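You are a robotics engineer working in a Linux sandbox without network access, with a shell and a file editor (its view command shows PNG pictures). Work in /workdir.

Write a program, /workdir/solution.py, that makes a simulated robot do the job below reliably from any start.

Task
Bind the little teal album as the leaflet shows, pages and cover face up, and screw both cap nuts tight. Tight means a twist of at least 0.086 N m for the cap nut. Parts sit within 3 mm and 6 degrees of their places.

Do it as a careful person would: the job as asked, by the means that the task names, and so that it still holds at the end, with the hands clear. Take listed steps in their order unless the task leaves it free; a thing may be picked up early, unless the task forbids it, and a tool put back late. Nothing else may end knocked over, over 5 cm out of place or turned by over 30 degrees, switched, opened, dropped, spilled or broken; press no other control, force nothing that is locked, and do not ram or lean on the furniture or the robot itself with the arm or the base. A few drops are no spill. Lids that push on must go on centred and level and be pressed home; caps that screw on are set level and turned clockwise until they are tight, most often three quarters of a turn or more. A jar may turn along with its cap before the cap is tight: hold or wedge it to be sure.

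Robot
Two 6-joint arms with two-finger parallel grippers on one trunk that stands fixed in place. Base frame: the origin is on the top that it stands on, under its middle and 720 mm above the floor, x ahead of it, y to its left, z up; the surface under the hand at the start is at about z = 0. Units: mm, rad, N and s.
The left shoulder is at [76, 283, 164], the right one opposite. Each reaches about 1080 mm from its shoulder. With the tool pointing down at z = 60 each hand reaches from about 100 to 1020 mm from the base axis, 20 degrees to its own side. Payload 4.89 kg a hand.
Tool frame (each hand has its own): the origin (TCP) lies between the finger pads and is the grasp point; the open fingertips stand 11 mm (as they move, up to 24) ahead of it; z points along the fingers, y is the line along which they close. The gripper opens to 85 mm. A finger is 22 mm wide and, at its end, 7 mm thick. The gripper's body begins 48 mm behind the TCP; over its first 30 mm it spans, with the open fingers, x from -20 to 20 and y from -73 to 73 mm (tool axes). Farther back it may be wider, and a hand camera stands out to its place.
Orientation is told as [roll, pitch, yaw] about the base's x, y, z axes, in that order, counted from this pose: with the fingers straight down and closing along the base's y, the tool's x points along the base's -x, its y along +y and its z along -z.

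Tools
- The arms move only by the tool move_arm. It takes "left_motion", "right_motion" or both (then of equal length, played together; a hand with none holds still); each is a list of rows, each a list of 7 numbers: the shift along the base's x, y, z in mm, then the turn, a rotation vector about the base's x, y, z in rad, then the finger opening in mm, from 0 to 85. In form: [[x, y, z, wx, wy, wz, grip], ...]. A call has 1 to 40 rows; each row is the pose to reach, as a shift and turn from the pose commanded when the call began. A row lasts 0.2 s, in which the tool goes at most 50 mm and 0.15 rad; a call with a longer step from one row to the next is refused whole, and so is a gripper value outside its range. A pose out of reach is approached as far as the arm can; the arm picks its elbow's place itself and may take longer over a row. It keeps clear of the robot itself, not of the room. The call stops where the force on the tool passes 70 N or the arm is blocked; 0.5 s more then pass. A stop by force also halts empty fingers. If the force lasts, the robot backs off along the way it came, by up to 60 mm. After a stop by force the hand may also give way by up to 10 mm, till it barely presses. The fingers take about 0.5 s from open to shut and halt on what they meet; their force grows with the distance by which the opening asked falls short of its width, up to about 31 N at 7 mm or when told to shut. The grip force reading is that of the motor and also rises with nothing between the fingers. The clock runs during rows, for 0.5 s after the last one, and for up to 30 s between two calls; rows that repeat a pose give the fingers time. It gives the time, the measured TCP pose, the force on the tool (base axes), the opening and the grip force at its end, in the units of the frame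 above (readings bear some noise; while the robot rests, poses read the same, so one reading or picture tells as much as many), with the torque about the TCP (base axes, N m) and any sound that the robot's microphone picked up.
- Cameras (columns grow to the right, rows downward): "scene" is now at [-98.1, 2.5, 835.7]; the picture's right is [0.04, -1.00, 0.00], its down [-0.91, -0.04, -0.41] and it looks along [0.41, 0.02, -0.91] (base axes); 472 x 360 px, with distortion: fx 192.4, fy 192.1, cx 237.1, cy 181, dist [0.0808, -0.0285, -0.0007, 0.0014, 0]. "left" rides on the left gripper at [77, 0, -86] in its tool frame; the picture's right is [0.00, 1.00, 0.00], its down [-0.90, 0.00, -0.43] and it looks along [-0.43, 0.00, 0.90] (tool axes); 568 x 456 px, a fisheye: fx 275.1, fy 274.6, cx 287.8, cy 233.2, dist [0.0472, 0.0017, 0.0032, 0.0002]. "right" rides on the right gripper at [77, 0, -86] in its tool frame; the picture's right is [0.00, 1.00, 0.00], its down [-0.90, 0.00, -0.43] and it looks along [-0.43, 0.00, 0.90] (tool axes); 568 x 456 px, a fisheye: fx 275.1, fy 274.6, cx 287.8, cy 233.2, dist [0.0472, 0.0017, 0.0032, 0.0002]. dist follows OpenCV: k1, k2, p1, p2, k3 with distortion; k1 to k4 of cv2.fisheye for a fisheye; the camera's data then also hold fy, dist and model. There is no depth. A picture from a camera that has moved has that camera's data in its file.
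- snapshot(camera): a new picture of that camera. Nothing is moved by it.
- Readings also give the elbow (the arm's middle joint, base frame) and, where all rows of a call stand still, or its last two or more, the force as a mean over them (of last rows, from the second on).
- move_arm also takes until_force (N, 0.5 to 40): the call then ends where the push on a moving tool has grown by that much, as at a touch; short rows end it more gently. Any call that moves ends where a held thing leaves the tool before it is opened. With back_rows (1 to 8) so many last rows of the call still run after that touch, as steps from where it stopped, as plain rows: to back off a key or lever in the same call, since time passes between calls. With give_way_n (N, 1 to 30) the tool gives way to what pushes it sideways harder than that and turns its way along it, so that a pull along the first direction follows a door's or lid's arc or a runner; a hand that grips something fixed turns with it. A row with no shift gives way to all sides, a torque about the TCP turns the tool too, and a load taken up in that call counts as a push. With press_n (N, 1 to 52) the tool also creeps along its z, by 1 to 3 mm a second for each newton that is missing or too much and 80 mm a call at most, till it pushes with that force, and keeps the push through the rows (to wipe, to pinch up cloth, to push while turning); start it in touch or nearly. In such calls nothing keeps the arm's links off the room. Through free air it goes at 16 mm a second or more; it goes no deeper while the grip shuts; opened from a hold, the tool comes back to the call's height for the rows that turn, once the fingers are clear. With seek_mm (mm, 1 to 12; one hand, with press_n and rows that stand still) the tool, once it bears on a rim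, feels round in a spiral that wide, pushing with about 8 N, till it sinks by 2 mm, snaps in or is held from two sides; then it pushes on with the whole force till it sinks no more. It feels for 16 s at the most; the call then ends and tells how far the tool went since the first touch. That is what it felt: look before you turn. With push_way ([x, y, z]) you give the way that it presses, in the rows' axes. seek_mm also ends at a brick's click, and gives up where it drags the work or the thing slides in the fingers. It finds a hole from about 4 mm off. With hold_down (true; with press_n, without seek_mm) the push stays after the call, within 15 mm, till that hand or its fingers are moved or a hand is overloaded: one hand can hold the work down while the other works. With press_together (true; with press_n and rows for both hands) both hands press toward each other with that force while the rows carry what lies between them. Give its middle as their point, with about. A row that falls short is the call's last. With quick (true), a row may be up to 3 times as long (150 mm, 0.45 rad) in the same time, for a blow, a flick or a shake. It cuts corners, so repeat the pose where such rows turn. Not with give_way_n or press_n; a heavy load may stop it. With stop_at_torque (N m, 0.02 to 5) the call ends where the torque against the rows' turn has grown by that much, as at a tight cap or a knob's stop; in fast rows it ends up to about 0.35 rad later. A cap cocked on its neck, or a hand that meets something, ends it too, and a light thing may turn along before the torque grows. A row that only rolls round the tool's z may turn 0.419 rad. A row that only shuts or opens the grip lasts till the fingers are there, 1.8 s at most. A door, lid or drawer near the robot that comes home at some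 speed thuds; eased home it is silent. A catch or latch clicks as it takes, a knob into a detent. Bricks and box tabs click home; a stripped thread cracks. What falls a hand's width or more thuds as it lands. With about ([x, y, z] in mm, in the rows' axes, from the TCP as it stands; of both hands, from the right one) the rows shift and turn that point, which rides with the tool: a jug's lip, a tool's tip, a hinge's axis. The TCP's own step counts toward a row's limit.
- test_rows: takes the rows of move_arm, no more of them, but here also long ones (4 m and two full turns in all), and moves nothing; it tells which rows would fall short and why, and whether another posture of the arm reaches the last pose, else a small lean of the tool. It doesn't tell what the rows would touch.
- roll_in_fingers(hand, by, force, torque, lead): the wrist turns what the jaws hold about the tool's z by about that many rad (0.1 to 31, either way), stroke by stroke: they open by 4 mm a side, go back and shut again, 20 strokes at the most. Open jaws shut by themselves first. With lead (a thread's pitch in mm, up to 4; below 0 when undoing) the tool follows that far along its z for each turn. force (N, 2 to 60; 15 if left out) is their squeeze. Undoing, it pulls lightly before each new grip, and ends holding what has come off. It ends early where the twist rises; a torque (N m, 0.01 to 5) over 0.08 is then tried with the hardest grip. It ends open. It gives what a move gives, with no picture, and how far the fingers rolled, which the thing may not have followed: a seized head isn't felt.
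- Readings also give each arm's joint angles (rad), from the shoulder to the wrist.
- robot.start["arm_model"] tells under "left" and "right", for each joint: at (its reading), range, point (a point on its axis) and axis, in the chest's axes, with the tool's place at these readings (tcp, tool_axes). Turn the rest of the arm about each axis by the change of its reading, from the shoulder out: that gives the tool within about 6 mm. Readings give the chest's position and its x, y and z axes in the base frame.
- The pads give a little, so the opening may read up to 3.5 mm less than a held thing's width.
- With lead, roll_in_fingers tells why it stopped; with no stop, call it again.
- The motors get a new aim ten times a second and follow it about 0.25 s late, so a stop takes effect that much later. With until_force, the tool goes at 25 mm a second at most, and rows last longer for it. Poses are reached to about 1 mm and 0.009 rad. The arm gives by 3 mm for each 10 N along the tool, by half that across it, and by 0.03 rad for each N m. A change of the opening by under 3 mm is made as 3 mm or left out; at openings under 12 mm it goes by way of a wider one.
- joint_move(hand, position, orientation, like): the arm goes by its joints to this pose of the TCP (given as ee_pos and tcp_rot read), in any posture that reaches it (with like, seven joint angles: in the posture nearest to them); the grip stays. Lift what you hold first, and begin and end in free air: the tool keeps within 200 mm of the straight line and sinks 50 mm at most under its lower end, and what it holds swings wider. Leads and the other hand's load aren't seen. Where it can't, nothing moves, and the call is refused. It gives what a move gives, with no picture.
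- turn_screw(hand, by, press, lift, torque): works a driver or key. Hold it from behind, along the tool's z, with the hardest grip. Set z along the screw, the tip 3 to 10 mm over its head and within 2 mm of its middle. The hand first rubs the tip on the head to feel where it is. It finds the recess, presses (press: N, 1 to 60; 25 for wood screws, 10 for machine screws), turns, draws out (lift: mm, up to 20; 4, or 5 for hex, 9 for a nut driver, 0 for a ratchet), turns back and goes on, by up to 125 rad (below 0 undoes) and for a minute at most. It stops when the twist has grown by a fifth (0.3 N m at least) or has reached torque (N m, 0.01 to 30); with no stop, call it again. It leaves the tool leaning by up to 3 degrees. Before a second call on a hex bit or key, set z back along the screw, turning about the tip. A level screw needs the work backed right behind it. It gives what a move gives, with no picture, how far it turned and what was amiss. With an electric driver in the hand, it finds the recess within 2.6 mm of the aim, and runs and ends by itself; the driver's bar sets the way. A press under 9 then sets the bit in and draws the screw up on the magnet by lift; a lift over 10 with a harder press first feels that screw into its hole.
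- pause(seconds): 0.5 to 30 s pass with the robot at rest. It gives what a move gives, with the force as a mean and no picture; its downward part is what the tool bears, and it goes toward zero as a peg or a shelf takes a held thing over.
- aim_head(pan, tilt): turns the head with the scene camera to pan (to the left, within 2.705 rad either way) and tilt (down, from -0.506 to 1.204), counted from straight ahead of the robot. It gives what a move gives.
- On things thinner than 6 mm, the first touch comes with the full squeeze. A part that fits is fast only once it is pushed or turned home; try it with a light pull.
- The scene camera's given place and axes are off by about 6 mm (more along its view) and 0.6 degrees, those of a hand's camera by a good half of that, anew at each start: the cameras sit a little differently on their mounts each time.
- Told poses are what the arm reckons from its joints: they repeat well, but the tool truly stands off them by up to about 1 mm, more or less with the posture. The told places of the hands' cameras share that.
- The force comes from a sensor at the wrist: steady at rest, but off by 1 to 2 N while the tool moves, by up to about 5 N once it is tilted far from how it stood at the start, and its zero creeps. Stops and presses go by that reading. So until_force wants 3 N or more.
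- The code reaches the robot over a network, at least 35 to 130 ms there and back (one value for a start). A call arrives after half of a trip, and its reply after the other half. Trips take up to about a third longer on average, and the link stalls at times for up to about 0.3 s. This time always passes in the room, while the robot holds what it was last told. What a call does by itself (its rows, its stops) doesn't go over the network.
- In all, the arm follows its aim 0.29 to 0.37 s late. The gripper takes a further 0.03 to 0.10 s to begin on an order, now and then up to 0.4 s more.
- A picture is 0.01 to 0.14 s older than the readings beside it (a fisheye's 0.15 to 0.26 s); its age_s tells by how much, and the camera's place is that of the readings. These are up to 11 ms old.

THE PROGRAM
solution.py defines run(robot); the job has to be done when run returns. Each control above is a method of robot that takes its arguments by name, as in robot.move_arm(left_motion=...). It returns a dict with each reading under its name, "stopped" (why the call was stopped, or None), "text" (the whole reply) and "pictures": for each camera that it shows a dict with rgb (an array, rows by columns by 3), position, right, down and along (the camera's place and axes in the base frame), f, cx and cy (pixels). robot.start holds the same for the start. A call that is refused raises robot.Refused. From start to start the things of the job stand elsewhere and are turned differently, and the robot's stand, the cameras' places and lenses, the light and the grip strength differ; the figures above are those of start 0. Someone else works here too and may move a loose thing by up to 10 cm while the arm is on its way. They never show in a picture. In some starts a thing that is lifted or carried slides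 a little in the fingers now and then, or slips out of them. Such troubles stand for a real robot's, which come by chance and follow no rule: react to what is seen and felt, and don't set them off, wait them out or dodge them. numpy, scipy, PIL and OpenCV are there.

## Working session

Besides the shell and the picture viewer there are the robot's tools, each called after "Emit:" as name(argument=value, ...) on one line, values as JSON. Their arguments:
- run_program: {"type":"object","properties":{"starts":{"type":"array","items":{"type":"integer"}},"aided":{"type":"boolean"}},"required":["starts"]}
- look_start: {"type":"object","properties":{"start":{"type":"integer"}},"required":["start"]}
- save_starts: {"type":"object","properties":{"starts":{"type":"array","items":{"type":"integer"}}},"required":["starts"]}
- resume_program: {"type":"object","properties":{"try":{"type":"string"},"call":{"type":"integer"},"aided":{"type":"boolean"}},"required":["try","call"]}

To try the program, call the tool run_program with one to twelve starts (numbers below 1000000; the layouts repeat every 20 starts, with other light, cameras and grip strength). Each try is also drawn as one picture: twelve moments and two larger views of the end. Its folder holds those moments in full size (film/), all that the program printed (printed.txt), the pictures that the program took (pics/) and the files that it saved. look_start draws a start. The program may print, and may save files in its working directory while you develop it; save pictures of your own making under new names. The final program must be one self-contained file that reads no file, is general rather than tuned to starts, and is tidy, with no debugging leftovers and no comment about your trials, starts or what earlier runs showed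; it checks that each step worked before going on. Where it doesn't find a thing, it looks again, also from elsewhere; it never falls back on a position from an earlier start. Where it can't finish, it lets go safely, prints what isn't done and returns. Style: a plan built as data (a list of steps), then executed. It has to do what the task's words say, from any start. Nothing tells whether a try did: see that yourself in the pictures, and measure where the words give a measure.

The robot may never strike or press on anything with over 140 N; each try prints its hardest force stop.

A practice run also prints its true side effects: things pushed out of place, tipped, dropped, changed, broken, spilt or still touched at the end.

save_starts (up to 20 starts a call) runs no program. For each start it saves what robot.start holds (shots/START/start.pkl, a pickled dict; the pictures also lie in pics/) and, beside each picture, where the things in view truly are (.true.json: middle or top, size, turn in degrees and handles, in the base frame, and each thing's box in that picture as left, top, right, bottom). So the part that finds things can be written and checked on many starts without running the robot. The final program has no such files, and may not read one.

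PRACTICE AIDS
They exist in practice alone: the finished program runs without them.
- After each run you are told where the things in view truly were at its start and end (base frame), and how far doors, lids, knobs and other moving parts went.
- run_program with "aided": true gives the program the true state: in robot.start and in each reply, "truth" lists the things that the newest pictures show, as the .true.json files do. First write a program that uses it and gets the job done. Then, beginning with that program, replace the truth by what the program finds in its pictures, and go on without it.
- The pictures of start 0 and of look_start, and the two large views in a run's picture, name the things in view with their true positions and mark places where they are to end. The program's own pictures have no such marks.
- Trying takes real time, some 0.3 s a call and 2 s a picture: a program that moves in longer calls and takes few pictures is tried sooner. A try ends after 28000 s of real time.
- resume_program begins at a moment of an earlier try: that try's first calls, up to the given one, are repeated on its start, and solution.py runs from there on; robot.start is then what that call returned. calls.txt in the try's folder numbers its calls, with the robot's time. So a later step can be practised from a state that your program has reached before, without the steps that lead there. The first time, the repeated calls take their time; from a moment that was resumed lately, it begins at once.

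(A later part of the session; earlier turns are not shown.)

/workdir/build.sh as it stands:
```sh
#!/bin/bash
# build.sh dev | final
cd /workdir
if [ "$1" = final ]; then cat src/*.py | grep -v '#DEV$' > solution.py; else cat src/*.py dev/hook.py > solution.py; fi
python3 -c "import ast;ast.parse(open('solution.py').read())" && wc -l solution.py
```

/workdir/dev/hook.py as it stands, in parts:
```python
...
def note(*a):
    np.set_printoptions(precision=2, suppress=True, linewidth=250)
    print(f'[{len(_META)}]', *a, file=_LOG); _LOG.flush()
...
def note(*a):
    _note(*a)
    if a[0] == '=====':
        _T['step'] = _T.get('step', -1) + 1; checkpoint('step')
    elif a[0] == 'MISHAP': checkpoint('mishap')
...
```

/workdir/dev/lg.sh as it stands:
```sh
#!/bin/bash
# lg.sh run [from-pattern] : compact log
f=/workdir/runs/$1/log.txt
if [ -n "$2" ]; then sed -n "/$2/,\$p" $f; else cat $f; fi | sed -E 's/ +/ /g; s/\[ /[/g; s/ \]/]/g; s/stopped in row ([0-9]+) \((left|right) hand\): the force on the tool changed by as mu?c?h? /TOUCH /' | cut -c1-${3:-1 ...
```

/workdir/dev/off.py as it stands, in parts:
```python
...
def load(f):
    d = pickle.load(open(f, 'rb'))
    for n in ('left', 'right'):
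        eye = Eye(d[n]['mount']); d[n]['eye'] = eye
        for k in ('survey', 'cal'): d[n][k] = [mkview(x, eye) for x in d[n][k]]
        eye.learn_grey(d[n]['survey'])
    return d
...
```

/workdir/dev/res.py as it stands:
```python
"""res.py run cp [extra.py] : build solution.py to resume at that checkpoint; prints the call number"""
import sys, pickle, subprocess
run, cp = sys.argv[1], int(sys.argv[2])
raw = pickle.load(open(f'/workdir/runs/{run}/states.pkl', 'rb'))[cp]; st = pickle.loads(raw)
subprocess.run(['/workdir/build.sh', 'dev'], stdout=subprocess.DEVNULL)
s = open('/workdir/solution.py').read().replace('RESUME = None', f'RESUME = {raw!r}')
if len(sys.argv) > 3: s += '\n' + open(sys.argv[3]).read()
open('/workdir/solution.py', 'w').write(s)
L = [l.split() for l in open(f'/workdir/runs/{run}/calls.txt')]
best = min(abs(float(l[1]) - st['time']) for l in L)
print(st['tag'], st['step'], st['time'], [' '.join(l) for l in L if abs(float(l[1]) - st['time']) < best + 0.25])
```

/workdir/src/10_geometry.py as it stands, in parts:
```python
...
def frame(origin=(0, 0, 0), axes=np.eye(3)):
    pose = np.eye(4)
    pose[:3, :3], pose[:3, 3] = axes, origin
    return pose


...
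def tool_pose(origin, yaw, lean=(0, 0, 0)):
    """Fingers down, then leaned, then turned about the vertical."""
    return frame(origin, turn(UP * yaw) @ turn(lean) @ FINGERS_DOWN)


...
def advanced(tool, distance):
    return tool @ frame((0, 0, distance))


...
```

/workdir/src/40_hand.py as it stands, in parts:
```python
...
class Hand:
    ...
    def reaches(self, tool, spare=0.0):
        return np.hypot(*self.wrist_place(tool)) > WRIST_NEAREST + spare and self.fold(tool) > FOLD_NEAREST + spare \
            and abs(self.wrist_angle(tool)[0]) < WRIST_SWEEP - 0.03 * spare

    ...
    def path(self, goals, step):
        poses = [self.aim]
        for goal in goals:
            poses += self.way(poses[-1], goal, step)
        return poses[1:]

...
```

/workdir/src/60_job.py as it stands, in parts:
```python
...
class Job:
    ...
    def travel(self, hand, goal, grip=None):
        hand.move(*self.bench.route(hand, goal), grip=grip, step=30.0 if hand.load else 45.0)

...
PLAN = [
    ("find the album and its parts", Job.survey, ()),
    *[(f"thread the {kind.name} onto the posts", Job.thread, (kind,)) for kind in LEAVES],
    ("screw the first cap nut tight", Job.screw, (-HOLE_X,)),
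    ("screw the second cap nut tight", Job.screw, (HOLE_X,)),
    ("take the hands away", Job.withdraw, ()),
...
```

```bash
cd /workdir && dev/lg.sh 028_start19 "second cap" 160 | head -22; tail -32 runs/028_start19/calls.txt | cut -c1-150 | head -24; python3 dev/pv.py 028_start19 1.0 3 81 82 83; python3 - <<'E'
import pickle,glob
f=sorted(glob.glob('/workdir/shots/*/start.pkl'))[0]
d=pickle.load(open(f,'rb'))
for k,v in d['arm_model']['right'].items(): print(k,v)
E
```

```text
[78] ===== screw the second cap nut tight
 <cp 9 t=735.2>
[80] inspect cap nut [213.76 -267.99 15.17] hd -0.00 lean [-0. 0.] 0.87
[80] grasp [217.3 -267.99 32.64] hd 180.00 lean [0. 8.6] open 26.0 grounded False cost 2.51
[81] last look [208.2 -267.85 13.12] hd -0.00 lean [-0. 0.] 0.04
[81] gone cap nut [213.76 -267.99 15.17] hd -0.00 lean [-0. 0.] 0.04
[81] found cap nut [143.01 -299.06 14.85] hd 0.00 lean [-0. -0.] 0.95
[81] MISHAP the cap nut has moved
 <cp 10 t=746.8>
[83] inspect cap nut [142.81 -299.79 12.61] hd 0.00 lean [-0. 0.] 0.99
[83] grasp [152.6 -297.16 27.6] hd -165.00 lean [-6.7 24.9] open 26.0 grounded False cost 3.02
[83] MISHAP the right hand was stopped: fell short
 <cp 11 t=759.6>
[85] inspect cap nut [143. -299.79 12.61] hd 0.00 lean [-0. 0.] 1.0
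[85] grasp [152.8 -297.17 27.6] hd -165.00 lean [-6.7 24.9] open 26.0 grounded False cost 3.02
[85] MISHAP the right hand was stopped: fell short
 <cp 12 t=768.6>
[87] inspect cap nut [143.11 -299.85 12.61] hd 0.00 lean [-0. 0.] 1.0
[87] grasp [152.9 -297.22 27.6] hd -165.00 lean [-6.7 24.9] open 26.0 grounded False cost 3.02
[87] MISHAP the right hand was stopped: fell short
 <cp 13 t=777.4>
[89] inspect cap nut [143.15 -299.73 12.61] hd 0.00 lean [-0. 0.] 1.0
253 750.6 s move_arm
254 754.7 s move_arm
255 754.8 s snapshot
256 757.9 s move_arm
257 757.9 s snapshot
258 759.6 s move_arm
259 763.7 s move_arm
260 763.8 s snapshot
261 766.9 s move_arm
262 766.9 s snapshot
263 768.6 s move_arm
264 772.5 s move_arm
265 772.5 s snapshot
266 775.6 s move_arm
267 775.7 s snapshot
268 777.4 s move_arm
269 781.5 s move_arm
270 781.5 s snapshot
271 784.6 s move_arm
272 784.7 s snapshot
273 786.3 s move_arm
274 790.4 s move_arm
275 790.5 s snapshot
276 793.6 s move_arm
at [0.21607, 0.06964, 0.0, 1.71897, 1.78896, 1.57062, 0.21712]
range [[-2.96706, 2.96706], [-1.65806, 1.95477], [0.0, 0.0], [0.03491, 2.86234], [-1.15192, 4.76475], [-2.96706, 2.96706], [-3.05433, 3.05433]]
point [[60.0, -420.0, 0.0], [30.4, -285.2, 0.0], [30.4, -285.2, 0.0], [87.4, -406.8, 424.0], [461.2, -324.8, 339.3], [434.0, -200.7, 339.3], [531.7, -179.3, 239.3]]
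axis [[0.0, 0.0, 1.0], [-0.2144, 0.9768, 0.0], [0.0, 0.0, 0.0], [-0.2144, 0.9768, 0.0], [0.2144, -0.9768, 0.0], [-0.9768, -0.2144, -0.0003], [0.0002, 0.0002, -1.0]]
slides [False, False, False, False, False, False, False]
tcp [531.7, -179.2, 97.3]
tool_axes [[-1.0, 0.0011, -0.0002], [0.0011, 1.0, 0.0002], [0.0002, 0.0002, -1.0]]
```

View /workdir/m.png

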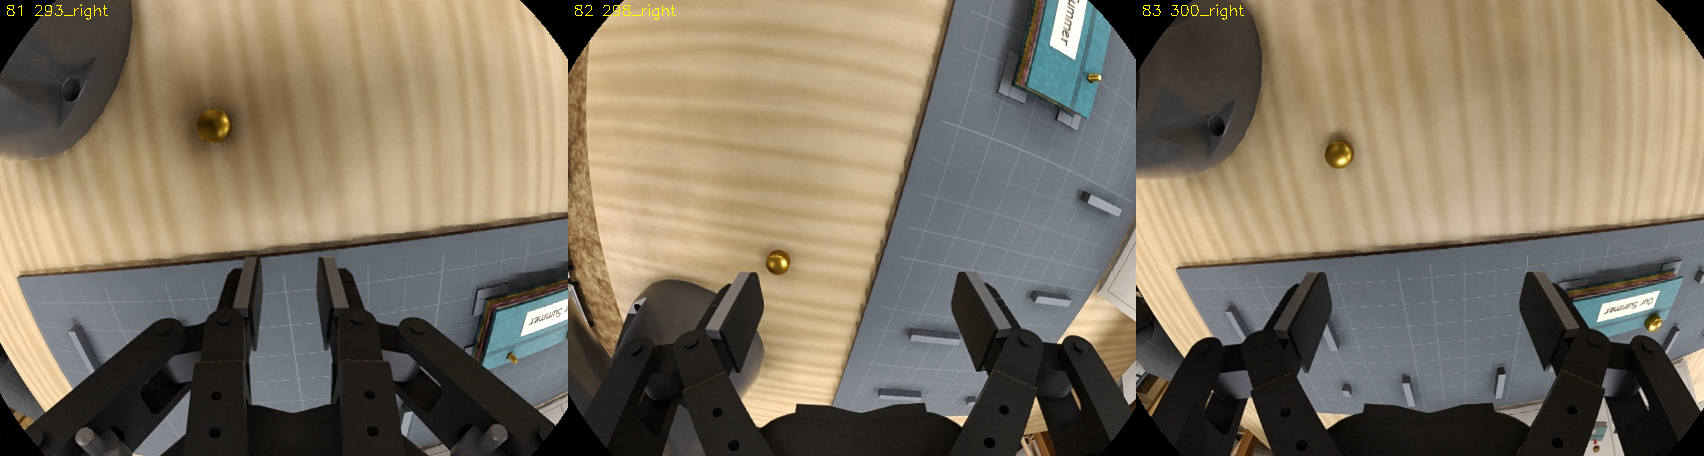

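```bash
cd /workdir && grep -l test_rows dev/*.py runs/*/calls.txt 2>/dev/null | head; cat > /tmp/x.py <<'E'
def _probe(job):
    L, R = job.hands
    def ask(hand, poses):
        rows = hand.rows(poses)
        return job.robot.test_rows(**{f'{hand.name}_motion': rows})
    def table(hand, spot, tag):
        note('---', tag, hand.name, spot)
        seen = set()
        for pitch in (-0.6, -0.45, -0.3, -0.15, 0, 0.15, 0.3, 0.45):
            line = ''
            for yaw in np.arange(12) * np.pi / 6:
                tool = advanced(tool_pose((*spot, 3), yaw, (0, pitch, 0)), -24)
                way = hand.path([frame((300, spot[1] * 0.6, 130), tool[:3, :3]), advanced(tool, -60), tool], 60.0)
                way = way[::max(1, len(way) // 14)] + [tool]
                r = ask(hand, way)
                txt = r['text']
                ok = 'short' not in txt.split('\n')[0] or 'no row' in txt or 'none' in txt
                key = ''.join(c for c in txt if not c.isdigit())[:400]
                if key not in seen and len(seen) < 4: seen.add(key); note('   ', {k: v for k, v in r.items() if k not in ('truth', 'pictures')})
                line += ('#' if ok else '.') + ('+' if hand.reaches(tool) else ' ') + ' '
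            note(pitch, line)
    job.travel(R, tool_pose((300, -250, 140), 0))
    table(R, (143, -299), 'own')
PLAN[8] = ('probe', _probe, ())
E
python3 dev/res.py 028_start19 9 /tmp/x.py
```

```text
dev/e6.py
dev/e7.py
runs/010_start0/calls.txt
runs/011_start0/calls.txt
runs/020_start5/calls.txt
step 8 735.2 ['243 735.2 s move_arm', '244 735.2 s snapshot']
```

```bash
cd /workdir && grep -n -A6 test_rows dev/e7.py | head -30; grep -h -m3 -i "short" runs/011_start0/*.txt runs/020_start5/log.txt | cut -c1-500 | head -8
```

```text
15:                r = robot.test_rows(**{act.name + '_motion': act.rows([at_height(g, 120), g])})
16-                o.append(r['text'][:130].replace('hand would fall short', ''))
17-            print('   ', p, o[0], '|', o[1][:12], file=log)
18-        act.move(tool_pose((330, 300 * act.side, 340), 0), tool_pose((400, 540 * act.side, 340), 0))
19-      idle.move(tool_pose((400, 540 * idle.side, 340), 0))
20-    log.close()
    (240, 345, 35) left : row 1 (row 1: the arm would meet the other arm; short by 5.0 mm and 0.017 rad; another posture of the  | left : row 1
    (226, 299, 30) left : row 1, 2 (row 1: the arm would meet the other arm; short by 43.0 mm and 0.175 rad; another posture of  | left : row 1
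    (213, 267, 30) left : row 1, 2 (row 1: the arm would meet the other arm; short by 38.0 mm and 0.157 rad; no clear posture re | left : row 1
{'stopped': None, 'text': "right hand would fall short: row 1 (row 1: the arm would meet the robot's body; short by 12.0 mm and 0.105 rad; no clear posture reaches the last pose from here; it does with the tool turned by [-0.192, -0.192, 0.0] rad about the base axes)", 'right hand would fall short': "row 1 (row 1: the arm would meet the robot's body; short by 12.0 mm and 0.105 rad; no clear posture reaches the last pose from here; it does with the tool turned by [-0.192, -0.192, 0.0] rad about t
0.1 25 (0, 0, 0) r 249 wrist r 249 wz 267 right hand would fall short: row 1 (row 1: the arm would meet the robot's body; short by 4.0 mm and 0.0 rad; n
0.1 50 (0, 0, 0) r 226 wrist r 226 wz 292 right hand would fall short: row 1 (row 1: the arm would meet the robot's body; short by 4.0 mm and 0.0 rad; n
```

```bash
cd /workdir && cat dev/e7.py; cat runs/011_start0/log.txt 2>/dev/null | sed -E 's/; (another|no clear).*\|/ |/' | cut -c1-130 | head -50
```

```text
def run(robot):
    H = {n: Hand(robot, n) for n in ('left', 'right')}
    log = open('log.txt', 'w')
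    for h in H.values(): h.move(at_height(h.aim, 340), tool_pose((400, 540 * h.side, 340), 0))
    L, R = H['left'], H['right']
    for act, idle in ((L, R), (R, L)):
      for park in ((500, 350, 650), (380, 300, 720), (600, 450, 600), (300, 600, 650)):
        s = idle.move(tool_pose((park[0], park[1] * idle.side, park[2]), 0))
        print('idle', idle.name, park, s, idle.reading('joint angles'), idle.reading('elbow'), file=log)
        act.move(tool_pose((330, 60 * act.side, 200), 0))
        for p in ((240, 345, 35), (226, 299, 30), (213, 267, 30), (200, 380, 30), (150, 250, 30), (260, 450, 30), (200, 480, 30)):
            o = []
            for yaw in (1.57, -1.57):
                g = tool_pose((p[0], p[1] * idle.side, p[2]), yaw)
                r = robot.test_rows(**{act.name + '_motion': act.rows([at_height(g, 120), g])})
                o.append(r['text'][:130].replace('hand would fall short', ''))
            print('   ', p, o[0], '|', o[1][:12], file=log)
        act.move(tool_pose((330, 300 * act.side, 340), 0), tool_pose((400, 540 * act.side, 340), 0))
      idle.move(tool_pose((400, 540 * idle.side, 340), 0))
    log.close()
idle right (500, 350, 650) None [-0.147, 0.208, 0.0, 0.443, 0.651, 1.571, -0.145] [148.1, -425.9, 580.1]
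    (240, 345, 35) left : row 1 (row 1: the arm would meet the other arm; short by 5.0 mm and 0.017 rad | left : row 1
    (226, 299, 30) left : row 1, 2 (row 1: the arm would meet the other arm; short by 43.0 mm and 0.175 rad | left : row 1
    (213, 267, 30) left : row 1, 2 (row 1: the arm would meet the other arm; short by 38.0 mm and 0.157 rad | left : row 1
    (200, 380, 30) left : row 1, 2 (row 1: the arm would meet the other arm; short by 122.0 mm and 0.401 rad | left : row 1
    (150, 250, 30) left : row 1, 2 (row 1: the arm would meet the other arm; short by 113.0 mm and 0.489 rad | left : row 1
    (260, 450, 30) every row is in reach | every row is
    (200, 480, 30) left : row 1, 2 (row 1: the arm would meet the other arm; short by 165.0 mm and 0.454 rad | left : row 1
idle right (380, 300, 720) fell short [-0.068, 0.276, 0.0, 0.019, 0.3, 1.571, -0.066] [176.2, -421.0, 573.0]
    (240, 345, 35) left : row 1 (row 1: the arm would meet the other arm; short by 14.0 mm and 0.052 rad | left : row 1
    (226, 299, 30) left : row 1 (row 1: the arm would meet the other arm; short by 17.0 mm and 0.07 rad | left : row 1
    (213, 267, 30) left : row 1, 2 (row 1: the arm would meet the other arm; short by 31.0 mm and 0.14 rad | left : row 1
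    (200, 380, 30) left : row 1, 2 (row 1: the arm would meet the other arm; short by 111.0 mm and 0.367 rad | left : row 1
    (150, 250, 30) left : row 1, 2 (row 1: the arm would meet the other arm; short by 103.0 mm and 0.436 rad | left : row 1
    (260, 450, 30) left : row 1 (row 1: the arm would meet the other arm; short by 56.0 mm and 0.175 rad | left : row 1
    (200, 480, 30) left : row 1, 2 (row 1: the arm would meet the other arm; short by 177.0 mm and 0.489 rad | left : row 1
idle right (600, 450, 600) None [-0.305, 0.36, 0.0, 0.415, 0.775, 1.571, -0.305] [205.1, -458.1, 562.0]
    (240, 345, 35) left : row 1, 2 (row 1: the arm would meet the other arm; short by 90.0 mm and 0.332 rad | left : row 1
    (226, 299, 30) left : row 1, 2 (row 1: the arm would meet the other arm; short by 68.0 mm and 0.279 rad | left : row 1
    (213, 267, 30) left : row 1, 2 (row 1: the arm would meet the other arm; short by 81.0 mm and 0.349 rad | left : row 1
    (200, 380, 30) left : row 1, 2 (row 1: the arm would meet the other arm; short by 193.0 mm and 0.663 rad | left : row 1
    (150, 250, 30) left : row 1, 2 (row 1: the arm would meet the other arm; short by 124.0 mm and 0.541 rad | left : row 1
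    (260, 450, 30) left : row 1, 2 (row 1: the arm would meet the other arm; short by 167.0 mm and 0.506 rad | left : row 1
    (200, 480, 30) left : row 1, 2 (row 1: the arm would meet the other arm; short by 267.0 mm and 0.733 rad | left : row 1
idle right (300, 600, 650) None [-1.108, -0.173, 0.0, 0.836, 0.663, 1.569, -1.114] [34.0, -350.9, 583.0]
    (240, 345, 35) left : row 1, 2 (row 1: the arm would meet the other arm; short by 151.0 mm and 0.576 rad | left : row 1
    (226, 299, 30) left : row 1, 2 (row 1: the arm would meet the other arm; short by 117.0 mm and 0.489 rad | left : row 1
    (213, 267, 30) left : row 1, 2 (row 1: the arm would meet the other arm; short by 93.0 mm and 0.401 rad | left : row 1
    (200, 380, 30) left : row 1, 2 (row 1: the arm would meet the other arm; short by 197.0 mm and 0.663 rad | left : row 1
    (150, 250, 30) left : row 1, 2 (row 1: the arm would meet the other arm; short by 90.0 mm and 0.384 rad | left : row 1
    (260, 450, 30) left : row 1, 2 (row 1: the arm would meet the other arm; short by 235.0 mm and 0.716 rad | left : row 1
    (200, 480, 30) left : row 1, 2 (row 1: the arm would meet the other arm; short by 286.0 mm and 0.803 rad | left : row 1
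idle left (500, 350, 650) None [-0.148, 0.213, 0.0, 0.433, 0.646, 1.567, -0.148] [150.1, 426.0, 578.8]
    (240, 345, 35) right : row 1 (row 1: the arm would meet the other arm; short by 4.0 mm and 0.017 rad | right : row 
    (226, 299, 30) right : row 1, 2 (row 1: the arm would meet the other arm; short by 43.0 mm and 0.175 rad | right : row 
    (213, 267, 30) right : row 1, 2 (row 1: the arm would meet the other arm; short by 50.0 mm and 0.209 rad | right : row 
    (200, 380, 30) right : row 1, 2 (row 1: the arm would meet the other arm; short by 139.0 mm and 0.471 rad | right : row 
    (150, 250, 30) right : row 1, 2 (row 1: the arm would meet the other arm; short by 90.0 mm and 0.384 rad | right : row 
    (260, 450, 30) every row is in reach | every row is
    (200, 480, 30) right : row 1, 2 (row 1: the arm would meet the other arm; short by 165.0 mm and 0.471 rad | right : row 
idle left (380, 300, 720) fell short [-0.068, 0.257, 0.0, 0.059, 0.323, 1.571, -0.068] [168.1, 420.0, 574.9]
    (240, 345, 35) right : row 1 (row 1: the arm would meet the other arm; short by 13.0 mm and 0.052 rad | right : row 
    (226, 299, 30) right : row 1 (row 1: the arm would meet the other arm; short by 17.0 mm and 0.07 rad | right : row 
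    (213, 267, 30) right : row 1, 2 (row 1: the arm would meet the other arm; short by 36.0 mm and 0.157 rad | right : row 
    (200, 380, 30) right : row 1, 2 (row 1: the arm would meet the other arm; short by 110.0 mm and 0.367 rad | right : row 
    (150, 250, 30) right : row 1, 2 (row 1: the arm would meet the other arm; short by 86.0 mm and 0.367 rad | right : row 
    (260, 450, 30) right : row 1 (row 1: the arm would meet the other arm; short by 52.0 mm and 0.157 rad | right : row 
    (200, 480, 30) right : row 1, 2 (row 1: the arm would meet the other arm; short by 175.0 mm and 0.489 rad | right : row 
idle left (600, 450, 600) None [-0.305, 0.365, 0.0, 0.408, 0.77, 1.573, -0.305] [207.1, 459.0, 560.9]
    (240, 345, 35) right : row 1, 2 (row 1: the arm would meet the other arm; short by 109.0 mm and 0.401 rad | right : row 
```

```bash
cd /workdir && ls && wc -l src/*.py dev/* && cat src/10_geometry.py src/20_vision.py
```

```text
build.sh
dev
lay.py
m.png
m2.png
pics
runs
shots
solution.py
src
start0
   220 src/10_geometry.py
   260 src/20_vision.py
   191 src/30_finding.py
   156 src/40_hand.py
   218 src/50_bench.py
   455 src/60_job.py
    34 dev/base.py
     1 dev/cal6.npy
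    29 dev/cam.py
    32 dev/col.py
    26 dev/e1.py
    18 dev/e2.py
    31 dev/e3.py
    29 dev/e4.py
    22 dev/e5.py
    40 dev/e6.py
    20 dev/e7.py
    34 dev/e8.py
    69 dev/geo.py
    66 dev/hook.py
     4 dev/lg.sh
    15 dev/mont.py
    14 dev/mos.py
     4 dev/noroll.py
    57 dev/off.py
    24 dev/pv.py
    11 dev/res.py
     3 dev/sm.sh
     8 dev/sub.py
    15 dev/t1.py
    16 dev/t2.py
    14 dev/t3.py
    19 dev/t4.py
    16 dev/t5.py
    34 dev/t6.py
    14 dev/t7.py
    36 dev/t8.py
    23 dev/truth.py
    25 dev/xhead.py
  2303 total
"""Bind the teal album: stack its leaves on the two posts and screw the cap nuts tight.

Everything is located with the hand cameras, by fitting the parts' known outlines to the
pictures. Lengths are in mm and angles in rad; a pose is a 4 x 4 matrix in the base frame.
"""
import itertools
from collections import Counter
from dataclasses import dataclass
from functools import cache, cached_property

import cv2
import numpy as np
from scipy.spatial.transform import Rotation


class Mishap(Exception):
    """Something went amiss that another try may put right."""


# ---------------------------------------------------------------- geometry

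UP = np.array([0.0, 0.0, 1.0])
FINGERS_DOWN = np.diag([-1.0, 1.0, -1.0])
inverse = np.linalg.inv


def frame(origin=(0, 0, 0), axes=np.eye(3)):
    pose = np.eye(4)
    pose[:3, :3], pose[:3, 3] = axes, origin
    return pose


def placed(pose, points):
    """Points given in a pose's own axes, in the outer frame."""
    return np.asarray(points, float) @ pose[:3, :3].T + pose[:3, 3]


def turn(vector):
    return Rotation.from_rotvec(vector).as_matrix()


def turn_between(first, second):
    return Rotation.from_matrix(second[:3, :3] @ first[:3, :3].T).as_rotvec()


def shifted(pose, shift):
    return frame(pose[:3, 3] + shift, pose[:3, :3])


def at_height(pose, z):
    return frame((pose[0, 3], pose[1, 3], z), pose[:3, :3])


def level(origin, heading):
    return frame(origin, turn(UP * heading))


def unit(vectors):
    return vectors / (np.linalg.norm(vectors, axis=-1, keepdims=True) + 1e-12)


def wrapped(angle):
    return (angle + np.pi) % (2 * np.pi) - np.pi


def lean_to(direction):
    """The smallest turn that takes the vertical to this direction."""
    return unit(np.cross(UP, direction)) * np.arccos(np.clip(direction[2], -1, 1))


def tilt_of(pose):
    return float(np.arccos(min(1.0, abs(pose[2, 2]))))


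def heading_of(pose):
    return float(np.arctan2(pose[1, 0], pose[0, 0]))


def tool_pose(origin, yaw, lean=(0, 0, 0)):
    """Fingers down, then leaned, then turned about the vertical."""
    return frame(origin, turn(UP * yaw) @ turn(lean) @ FINGERS_DOWN)


def yaw_and_lean(tool):
    lean = lean_to(-tool[:3, 2])
    yaw = heading_of(turn(-lean) @ tool[:3, :3] @ FINGERS_DOWN)
    return yaw, turn(-UP * yaw) @ lean


def advanced(tool, distance):
    return tool @ frame((0, 0, distance))


def grid(*axes):
    return np.array(list(itertools.product(*axes)), float)


def ring(count):
    angles = np.arange(count) * 2 * np.pi / count
    return np.stack([np.cos(angles), np.sin(angles), 0 * angles], 1)


@dataclass
class Box:
    pose: np.ndarray
    half: np.ndarray

    @staticmethod
    def spanning(pose, x, y, z):
        limits = np.array([x, y, z], float)
        return Box(pose @ frame(limits.mean(1)), np.ptp(limits, axis=1) / 2)

    def distance(self, points):
        """Distance of the points from the box, negative inside it."""
        beyond = np.abs(placed(inverse(self.pose), points)) - self.half
        return np.linalg.norm(np.maximum(beyond, 0), axis=-1) + np.minimum(beyond.max(-1), 0)

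    def widened(self, margin):
        return Box(self.pose, self.half + (margin, margin, 0))

    def corners(self):
        return placed(self.pose, grid((-1, 1), (-1, 1), (-1, 1)) * self.half)

    def entry(self, starts, rays):
        """After how many ray lengths each ray enters the box; infinite where it misses."""
        starts, rays = placed(inverse(self.pose), starts), rays @ self.pose[:3, :3] + 1e-9
        first, second = (-self.half - starts) / rays, (self.half - starts) / rays
        enter, leave = np.minimum(first, second).max(-1), np.maximum(first, second).min(-1)
        return np.where((enter < leave) & (enter > 0), enter, np.inf)


# ---------------------------------------------------------------- the kit

@dataclass(frozen=True)
class Kind:
    """A part's shape. Its frame lies in the middle of its top face: x along it, y toward
    the spine, z up. Its tint is its colour as seen beside the grey of the board; `pallor`
    tells how far its edges show by brightness rather than by colour. A round part has
    `bevels`: how far below its top and above its foot its wall ends."""
    name: str
    length: float
    width: float
    thickness: float
    tint: tuple
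    pallor: float
    hole_y: float = None
    relief: float = 0.0
    bevels: tuple = None


BACK = Kind("back cover", 134, 57, 3, (-0.59, 0.02, -0.03), 0.1)
FRONT = Kind("front cover", 134, 57, 3, (-0.59, 0.02, -0.03), 0.15, hole_y=20)
YELLOW = Kind("yellow page", 130, 56, 2, (0.22, -0.90, 0.41), 0.4, hole_y=20, relief=3)
PINK = Kind("pink page", 130, 56, 2, (0.33, 0.05, 0.50), 0.6, hole_y=20, relief=3)
CREAM = Kind("cream page", 130, 56, 2, (0.11, -0.16, 0.72), 1.0, hole_y=20)
SPACER = Kind("spacer strip", 130, 14, 3, (0.25, -0.32, 0.27), 0.7, hole_y=0)
NUT = Kind("cap nut", 18, 18, 12, (0.32, -1.15, -0.15), 1.0, bevels=(3.5, 1.5))
POST = Kind("post", 5, 5, 9, (0.25, -1.0, 0.1), 1.0, bevels=(0.0, 0.0))
BOARD = Kind("board", 880, 240, 6, (0.0, 0.0, 0.0), 0.3)

HOLE_X, HOLE_RADIUS = 40.0, 3.1
POST_Y, POST_HEIGHT = 20.0, 24.0
NUT_DOME, THREAD_PITCH = NUT.bevels[0], 0.8
LEAFLET_LENGTH, LEAFLET_DEPTH, LEAFLET_HEIGHT, LEAFLET_LEAN = 420.0, 193.0, 300.0, 0.44

# The board's make: where the back cover sits in its frame, and its rests (x, y, length).
JIG_Y = -40.0
RESTS = [(side * x, 55, 50) for side in (-1, 1) for x in (120, 220)] + [
    (-290, 45, 50), (-390, 45, 50), (280, -50, 50), (380, -50, 50),
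    (290, 50, 12), (390, 50, 12), (-120, -50, 12), (-220, -50, 12)]
REST_WIDTH, REST_HEIGHT = 8.0, 10.0


@dataclass(eq=False)
class Part:
    kind: Kind
    pose: np.ndarray
    score: float = 0.0
    failures: int = 0

    @property
    def middle(self):
        return self.pose[:3, 3]

    def box(self):
        kind = self.kind
        return Box.spanning(self.pose, (-kind.length / 2, kind.length / 2),
                            (-kind.width / 2, kind.width / 2), (-kind.thickness, kind.relief))

    def holes(self):
        return placed(self.pose, grid((-HOLE_X, HOLE_X), [self.kind.hole_y], [0]))


# ---------------------------------------------------------------- the gripper

FINGER_WIDTH, FINGER_THICKNESS = 22.0, 7.0


def tip_reach(opening):
    """How far the fingertips stand ahead of the TCP: they swing on an arc."""
    return np.sqrt(53.5 ** 2 - ((opening - 14) / 2) ** 2) - 29.4


@cache
def finger_points(opening):
    """Points on the fingers' tips and outer sides, in the tool frame."""
    gap, tip = opening / 2, tip_reach(opening)
    across = np.linspace(-0.5, 0.5, 5) * FINGER_WIDTH
    profile = ((0, 0), (FINGER_THICKNESS / 2, 0), (FINGER_THICKNESS, 0), (11, 14), (15, 24), (21, 34))
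    return np.array([(x, side * (gap + out), tip - back)
                     for side in (-1, 1) for out, back in profile for x in across])


BODY_POINTS = np.vstack([
    grid((-20, 20), (-73, -40, 40, 73), (-45, -75)),
    grid((60, 100), (-22, 22), (-72, -115)),
    grid((-42, 0, 42), (-42, 0, 42), (-100, -160, -220, -280)),
])


# ---------------------------------------------------------------- pictures

def tint_of(rgb, grey):
    """Redness, blueness and brightness of colours, as logs relative to the board's grey."""
    logs = np.log((np.maximum(rgb, 0) + 4) / (grey + 4))
    return np.stack([logs[..., 0] - logs[..., 1], logs[..., 2] - logs[..., 1], logs.mean(-1)], -1)


def likeness(tints, kind):
    """From 0 to 1: how much these tints look like that kind of part."""
    red, blue, _ = kind.tint
    spread = (0.07 + 0.2 * abs(red), 0.07 + 0.3 * abs(blue),
              1.0 if kind.bevels else 0.22 if kind is CREAM else 0.4)
    return np.exp(-0.5 * (((tints - kind.tint) / spread) ** 2).sum(-1))


class Eye:
    """A hand camera: where it sits on the tool, as told and in truth, and its colour cast."""

    def __init__(self, mount):
        self.mount = mount
        self.error = np.eye(4)
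        self.grey, self.doubt = np.array([95.0, 105.0, 113.0]), 0.22

    def learn_grey(self, views):
        self.grey, self.doubt = np.median([view.grey for view in views], 0), 0.08


def told_camera(picture):
    axes = np.stack([picture["right"], picture["down"], picture["along"]], 1)
    return frame(picture["position"], Rotation.from_matrix(axes).as_matrix())


class View:
    """One picture from a hand camera."""

    def __init__(self, picture, eye, opening):
        self.rgb = np.asarray(picture["rgb"], np.float32)
        self.told = told_camera(picture)
        self.focal = np.array([picture["f"], picture["fy"]])
        self.centre = np.array([picture["cx"], picture["cy"]])
        self.lens = np.r_[np.asarray(picture["dist"], float)[3::-1], 1.0]
        self.eye, self.opening = eye, opening

    @cached_property
    def grey(self):
        """The board's colour in this picture: the commonest dull colour below the camera."""
        _, colours, seen = self.plan(BOARD.thickness, 4, 160)
        red, blue, bright = tint_of(colours[seen], self.eye.grey).T
        dull = colours[seen][(np.abs(red) < self.eye.doubt) & (np.abs(blue) < 0.8 * self.eye.doubt) & (np.abs(bright) < 0.6)]
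        return np.median(dull, 0) if len(dull) > 200 else self.eye.grey

    @property
    def camera(self):
        return self.told @ self.eye.error

    @property
    def tool(self):
        return self.told @ inverse(self.eye.mount)

    def project(self, points):
        local = placed(inverse(self.camera), points)
        angle = np.arctan2(np.linalg.norm(local[..., :2], axis=-1), local[..., 2])
        radius = angle * np.polyval(self.lens, angle ** 2)
        return self.centre + self.focal * unit(local[..., :2]) * radius[..., None]

    def pixels(self, spots):
        spots = np.atleast_2d(np.asarray(spots, np.float32).T).T
        sheet = spots.reshape(-1, spots.shape[-2], 2)
        found = cv2.remap(self.rgb, sheet, None, cv2.INTER_CUBIC, borderMode=cv2.BORDER_REPLICATE)
        return found.reshape(*spots.shape[:-1], 3)

    def colours(self, points):
        return self.pixels(self.project(points))

    def sees(self, points, screens=()):
        """Which points lie in the picture, not hidden by the gripper or the given boxes."""
        spots = self.project(points)
        size = np.array(self.rgb.shape[1::-1])
        seen = ((spots > 4) & (spots < size - 5)).all(-1)
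        seen &= np.linalg.norm((spots - self.centre) / self.focal, axis=-1) < 1.08
        eye = self.camera[:3, 3]
        for box in [*self.gripper(), *screens]:
            seen &= box.entry(eye, points - eye) >= 1
        return seen

    def facing(self, pose):
        """How squarely the face at this pose is turned to the camera, from -1 to 1."""
        return unit(self.camera[:3, 3] - pose[:3, 3]) @ pose[:3, 2]

    def gripper(self):
        tool, gap, tip = self.tool, self.opening / 2 + 0.8, tip_reach(self.opening)
        boxes = [Box.spanning(tool, (-22, 22), (-45, 45), (-120, -54))]
        for side in (-1, 1):
            for x, y, z in ((12.5, (gap, gap + 8), (tip - 15, tip + 1.5)),
                            (12.5, (gap, gap + 14), (tip - 42, tip - 15)),
                            (21, (gap, gap + 33), (tip - 62, tip - 36)),
                            (21, (min(gap, 18), 75), (-70, tip - 50))):
                boxes.append(Box.spanning(tool, (-x, x), side * np.array(y), z))
        return boxes

    def plan(self, z, step, reach=260):
        """The picture redrawn from straight above on a level plane: points, colours, seen."""
        offsets = np.arange(-reach, reach + step, step)
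        x, y = np.meshgrid(offsets + self.camera[0, 3], offsets + self.camera[1, 3])
        points = np.stack([x, y, np.full_like(x, z)], -1)
        return points, self.colours(points), self.sees(points)


# ---------------------------------------------------------------- fitting outlines

def flat_outline(kind):
    """Points on the top face's rim and holes, the way out of the face at each, and which
    side (0 to 3) or hole (4, 5) each belongs to."""
    points, outward, groups = [], [], []
    along = np.linspace(-1, 1, 32) * (kind.length / 2 - 3)
    across = np.linspace(-1, 1, 14 if kind.width > 20 else 6) * (kind.width / 2 - 2.5)
    for index, side in enumerate((-1, 1)):
        rims = [(grid(along, [side * kind.width / 2], [0]), [0, side, 0], index),
                (grid([side * kind.length / 2], across, [0]), [side, 0, 0], 2 + index)]
        if kind.hole_y is not None:
            rims.append((ring(12) * HOLE_RADIUS + [side * HOLE_X, kind.hole_y, 0], -ring(12), 4 + index))
        for rim, way, group in rims:
            points.append(rim)
            outward.append(np.broadcast_to(way, rim.shape))
            groups.append(np.full(len(rim), group))
    return np.concatenate(points), np.concatenate(outward), np.concatenate(groups)


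def round_outline(kind, eye):
    """A round part's silhouette from this place (in its own frame): points, way out, way along."""
    radius, top, bottom = kind.width / 2, -kind.bevels[0], kind.bevels[1] - kind.thickness
    wall_seen = ring(32) @ eye > radius
    points, along = [], []
    for z, face_seen in ((top, eye[2] > top), (bottom, eye[2] < bottom)):
        rim = ring(32)[wall_seen != face_seen]
        points.append(rim * radius + UP * z)
        along.append(np.cross(UP, rim))
    distance = np.hypot(*eye[:2])
    if distance > 4 * radius:
        for side in (-1, 1):
            angle = np.arctan2(eye[1], eye[0]) + side * np.arccos(radius / distance)
            points.append(grid([radius * np.cos(angle)], [radius * np.sin(angle)],
                               np.linspace(bottom + 1.5, top - 1.5, 5)))
            along.append(np.tile(UP, (5, 1)))
    points = np.concatenate(points)
    return points, unit(points - UP * (top + bottom) / 2), np.concatenate(along)


def outline(kind, pose, view):
    """A part's outline in the base frame. Where a side face shows, the edge is blurred:
    `blur` is that face's width in pixels."""
    eye = placed(inverse(pose), view.camera[:3, 3])
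    if kind.bevels:
        points, outward, along = round_outline(kind, eye)
        groups, blur = np.zeros(len(points), int), np.zeros(len(points))
    else:
        points, outward, groups = flat_outline(kind)
        along = np.cross(UP, outward)
        facing = np.maximum(0, ((eye - points) * outward).sum(1))
        blur = kind.thickness * view.focal[0] * facing / ((eye - points) ** 2).sum(1)
        points = points - UP * (0.3 * kind.thickness * (facing > 0))[:, None]
    return placed(pose, points), outward @ pose[:3, :3].T, along @ pose[:3, :3].T, groups, blur


def find_edges(view, kind, points, outward, along, reach):
    """Look up to `reach` pixels across each outline point for the place where the part's
    colour ends. Gives those places, the directions looked along and the contrast there."""
    spots = view.project(points)
    tangent = unit(view.project(points + 0.1 * along) - spots)
    normal = tangent[:, ::-1] * [1, -1]
    normal *= np.sign(((view.project(points + 0.1 * outward) - spots) * normal).sum(1))[:, None]
    steps = np.arange(-reach - 3, reach + 3.1, 0.25)
    line = spots[:, None] + steps[:, None] * normal[:, None]
    profile = sum(view.pixels(line + k * tangent[:, None]) for k in (-1, 0, 1)) / 3
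    like = likeness(tint_of(profile, view.grey), kind)[:, steps < reach - 2.5]
    own = like >= 0.7 * np.percentile(like, 85)
    if kind.bevels:
        profile = 300 * (profile + 2) / (profile + 2).sum(-1, keepdims=True)
    grey = unit(view.grey)
    profile = profile - (1 - kind.pallor) * (profile @ grey)[..., None] * grey
    colour = np.median(profile[:, steps < reach - 2.5][own], 0)
    away = np.linalg.norm(profile - colour, axis=-1)
    middle = np.arange(12, len(steps) - 12)
    score = (away[:, middle + 4] - away[:, middle - 4]) \
        / (1 + (away[:, middle - 10] / (0.22 * np.linalg.norm(colour))) ** 4) \
        * np.exp(-0.5 * (steps[middle] / (1.2 * reach)) ** 2)
    best, rows = middle[score.argmax(1)], np.arange(len(points))
    near = profile[rows[:, None], best[:, None] + np.arange(-12, 13)]
    away = np.linalg.norm(near - near[:, 1:5].mean(1, keepdims=True), axis=-1)
    rise = away[:, 10:-4] - away[:, 4:-10]
    peak = rise[:, 1:-1].argmax(1) + 1
    before, at, after = rise[rows, peak - 1], rise[rows, peak], rise[rows, peak + 1]
    fraction = np.clip(0.5 * (before - after) / np.minimum(before - 2 * at + after, -1e-6), -1, 1)
    offset = steps[best] + 0.25 * (peak - 5 + fraction)
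    return spots + offset[:, None] * normal, normal, np.minimum(at, 2 * score.max(1))


@dataclass
class Fit:
    """An outline laid on pictures. `support` is the share of its visible points that met
    an edge, overall and for each side and hole; `seen` is the share of it in view."""
    pose: np.ndarray
    support: float
    sides: np.ndarray
    seen: float


FIXED = 1e-4
LOOSE = (6.0, 6.0, 6.0, 0.2, 0.2, 0.2)
LYING = (10.0, 10.0, FIXED, FIXED, FIXED, 0.1)
HELD = (0.5, 0.3, 0.4, 0.01, 0.005, 0.008)
SLIDING = (6.0, 0.4, 6.0, 0.03, 0.2, 0.01)
THREADED = (0.4, 0.4, 3.0, 0.05, 0.03, 0.008)


def fit_outline(kind, pose, views, reaches=(8, 5, 3, 2), freedom=LOOSE, screens=(), eye=None):
    """Move the pose till the part's outline lies on the edges in all views. `freedom` is how
    far it may be off, along and about its own axes. With `eye`, that camera's mounting is
    fitted too. Shiny brass looks larger or smaller with the light, so its size is left free."""
    freedom, swell = ((*freedom[:3], FIXED, FIXED, FIXED), 1.0) if kind.bevels else (freedom, FIXED)
    stiffness = 1 / np.r_[freedom, [5.0] * 3 + [0.01] * 3 if eye else [1e-6] * 6, swell] ** 2
    travel, axes = np.zeros(13), pose[:3, :3]
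    for reach in reaches:
        rows, misses, contrasts, groups, blurs, total = [], [], [], [], [], 0
        for view in views:
            points, outward, along, group, blur = outline(kind, pose, view)
            seen = view.sees(points, screens)
            total = max(total, len(points))
            if seen.sum() < 6:
                continue
            points = points[seen]
            edges, normal, contrast = find_edges(view, kind, points, outward[seen], along[seen], reach)
            spots, camera = view.project(points), view.camera
            slope = np.stack([((view.project(points + 0.05 * axis) - spots) * normal).sum(1) / 0.05
                              for axis in np.eye(3)], 1)
            rows.append(np.hstack([slope @ axes, np.cross(points - pose[:3, 3], slope) @ axes, -slope @ camera[:3, :3],
                                   -np.cross(points - camera[:3, 3], slope) @ camera[:3, :3], np.ones((len(points), 1))]))
            misses.append(((edges - spots) * normal).sum(1) - travel[12])
            contrasts.append(contrast)
            groups.append(group[seen])
            blurs.append(blur[seen])
        if not rows:
            return Fit(pose, 0.0, np.zeros(6), 0.0)
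        seen = max(map(len, rows)) / total
        rows, misses, contrasts, groups, blurs = map(np.concatenate, (rows, misses, contrasts, groups, blurs))
        trust, step = np.clip((contrasts - 4) / 16, 0, 1) / (1 + blurs ** 2), np.zeros(13)
        for scale in np.geomspace(reach, 0.25 * reach, 8):
            weight = 2 * trust / (1 + ((misses - rows @ step) / (scale + 0.3 * blurs)) ** 2) ** 2
            step = np.linalg.solve((rows.T * weight) @ rows + np.diag(stiffness),
                                   (rows.T * weight) @ misses - stiffness * travel)
        travel += step
        pose = frame(pose[:3, 3] + axes @ step[:3], turn(axes @ step[3:6]) @ pose[:3, :3])
        if eye:
            eye.error = eye.error @ frame(step[6:9], turn(step[9:12]))
    met = (np.abs(misses - rows @ step) < 0.9 + 0.4 * blurs) & (contrasts > 7) & (abs(travel[12]) < 1.6)
    sides = np.array([met[groups == k].mean() if (groups == k).sum() > 2 else np.nan for k in range(6)])
    return Fit(pose, float(met.mean()), sides, seen)
```

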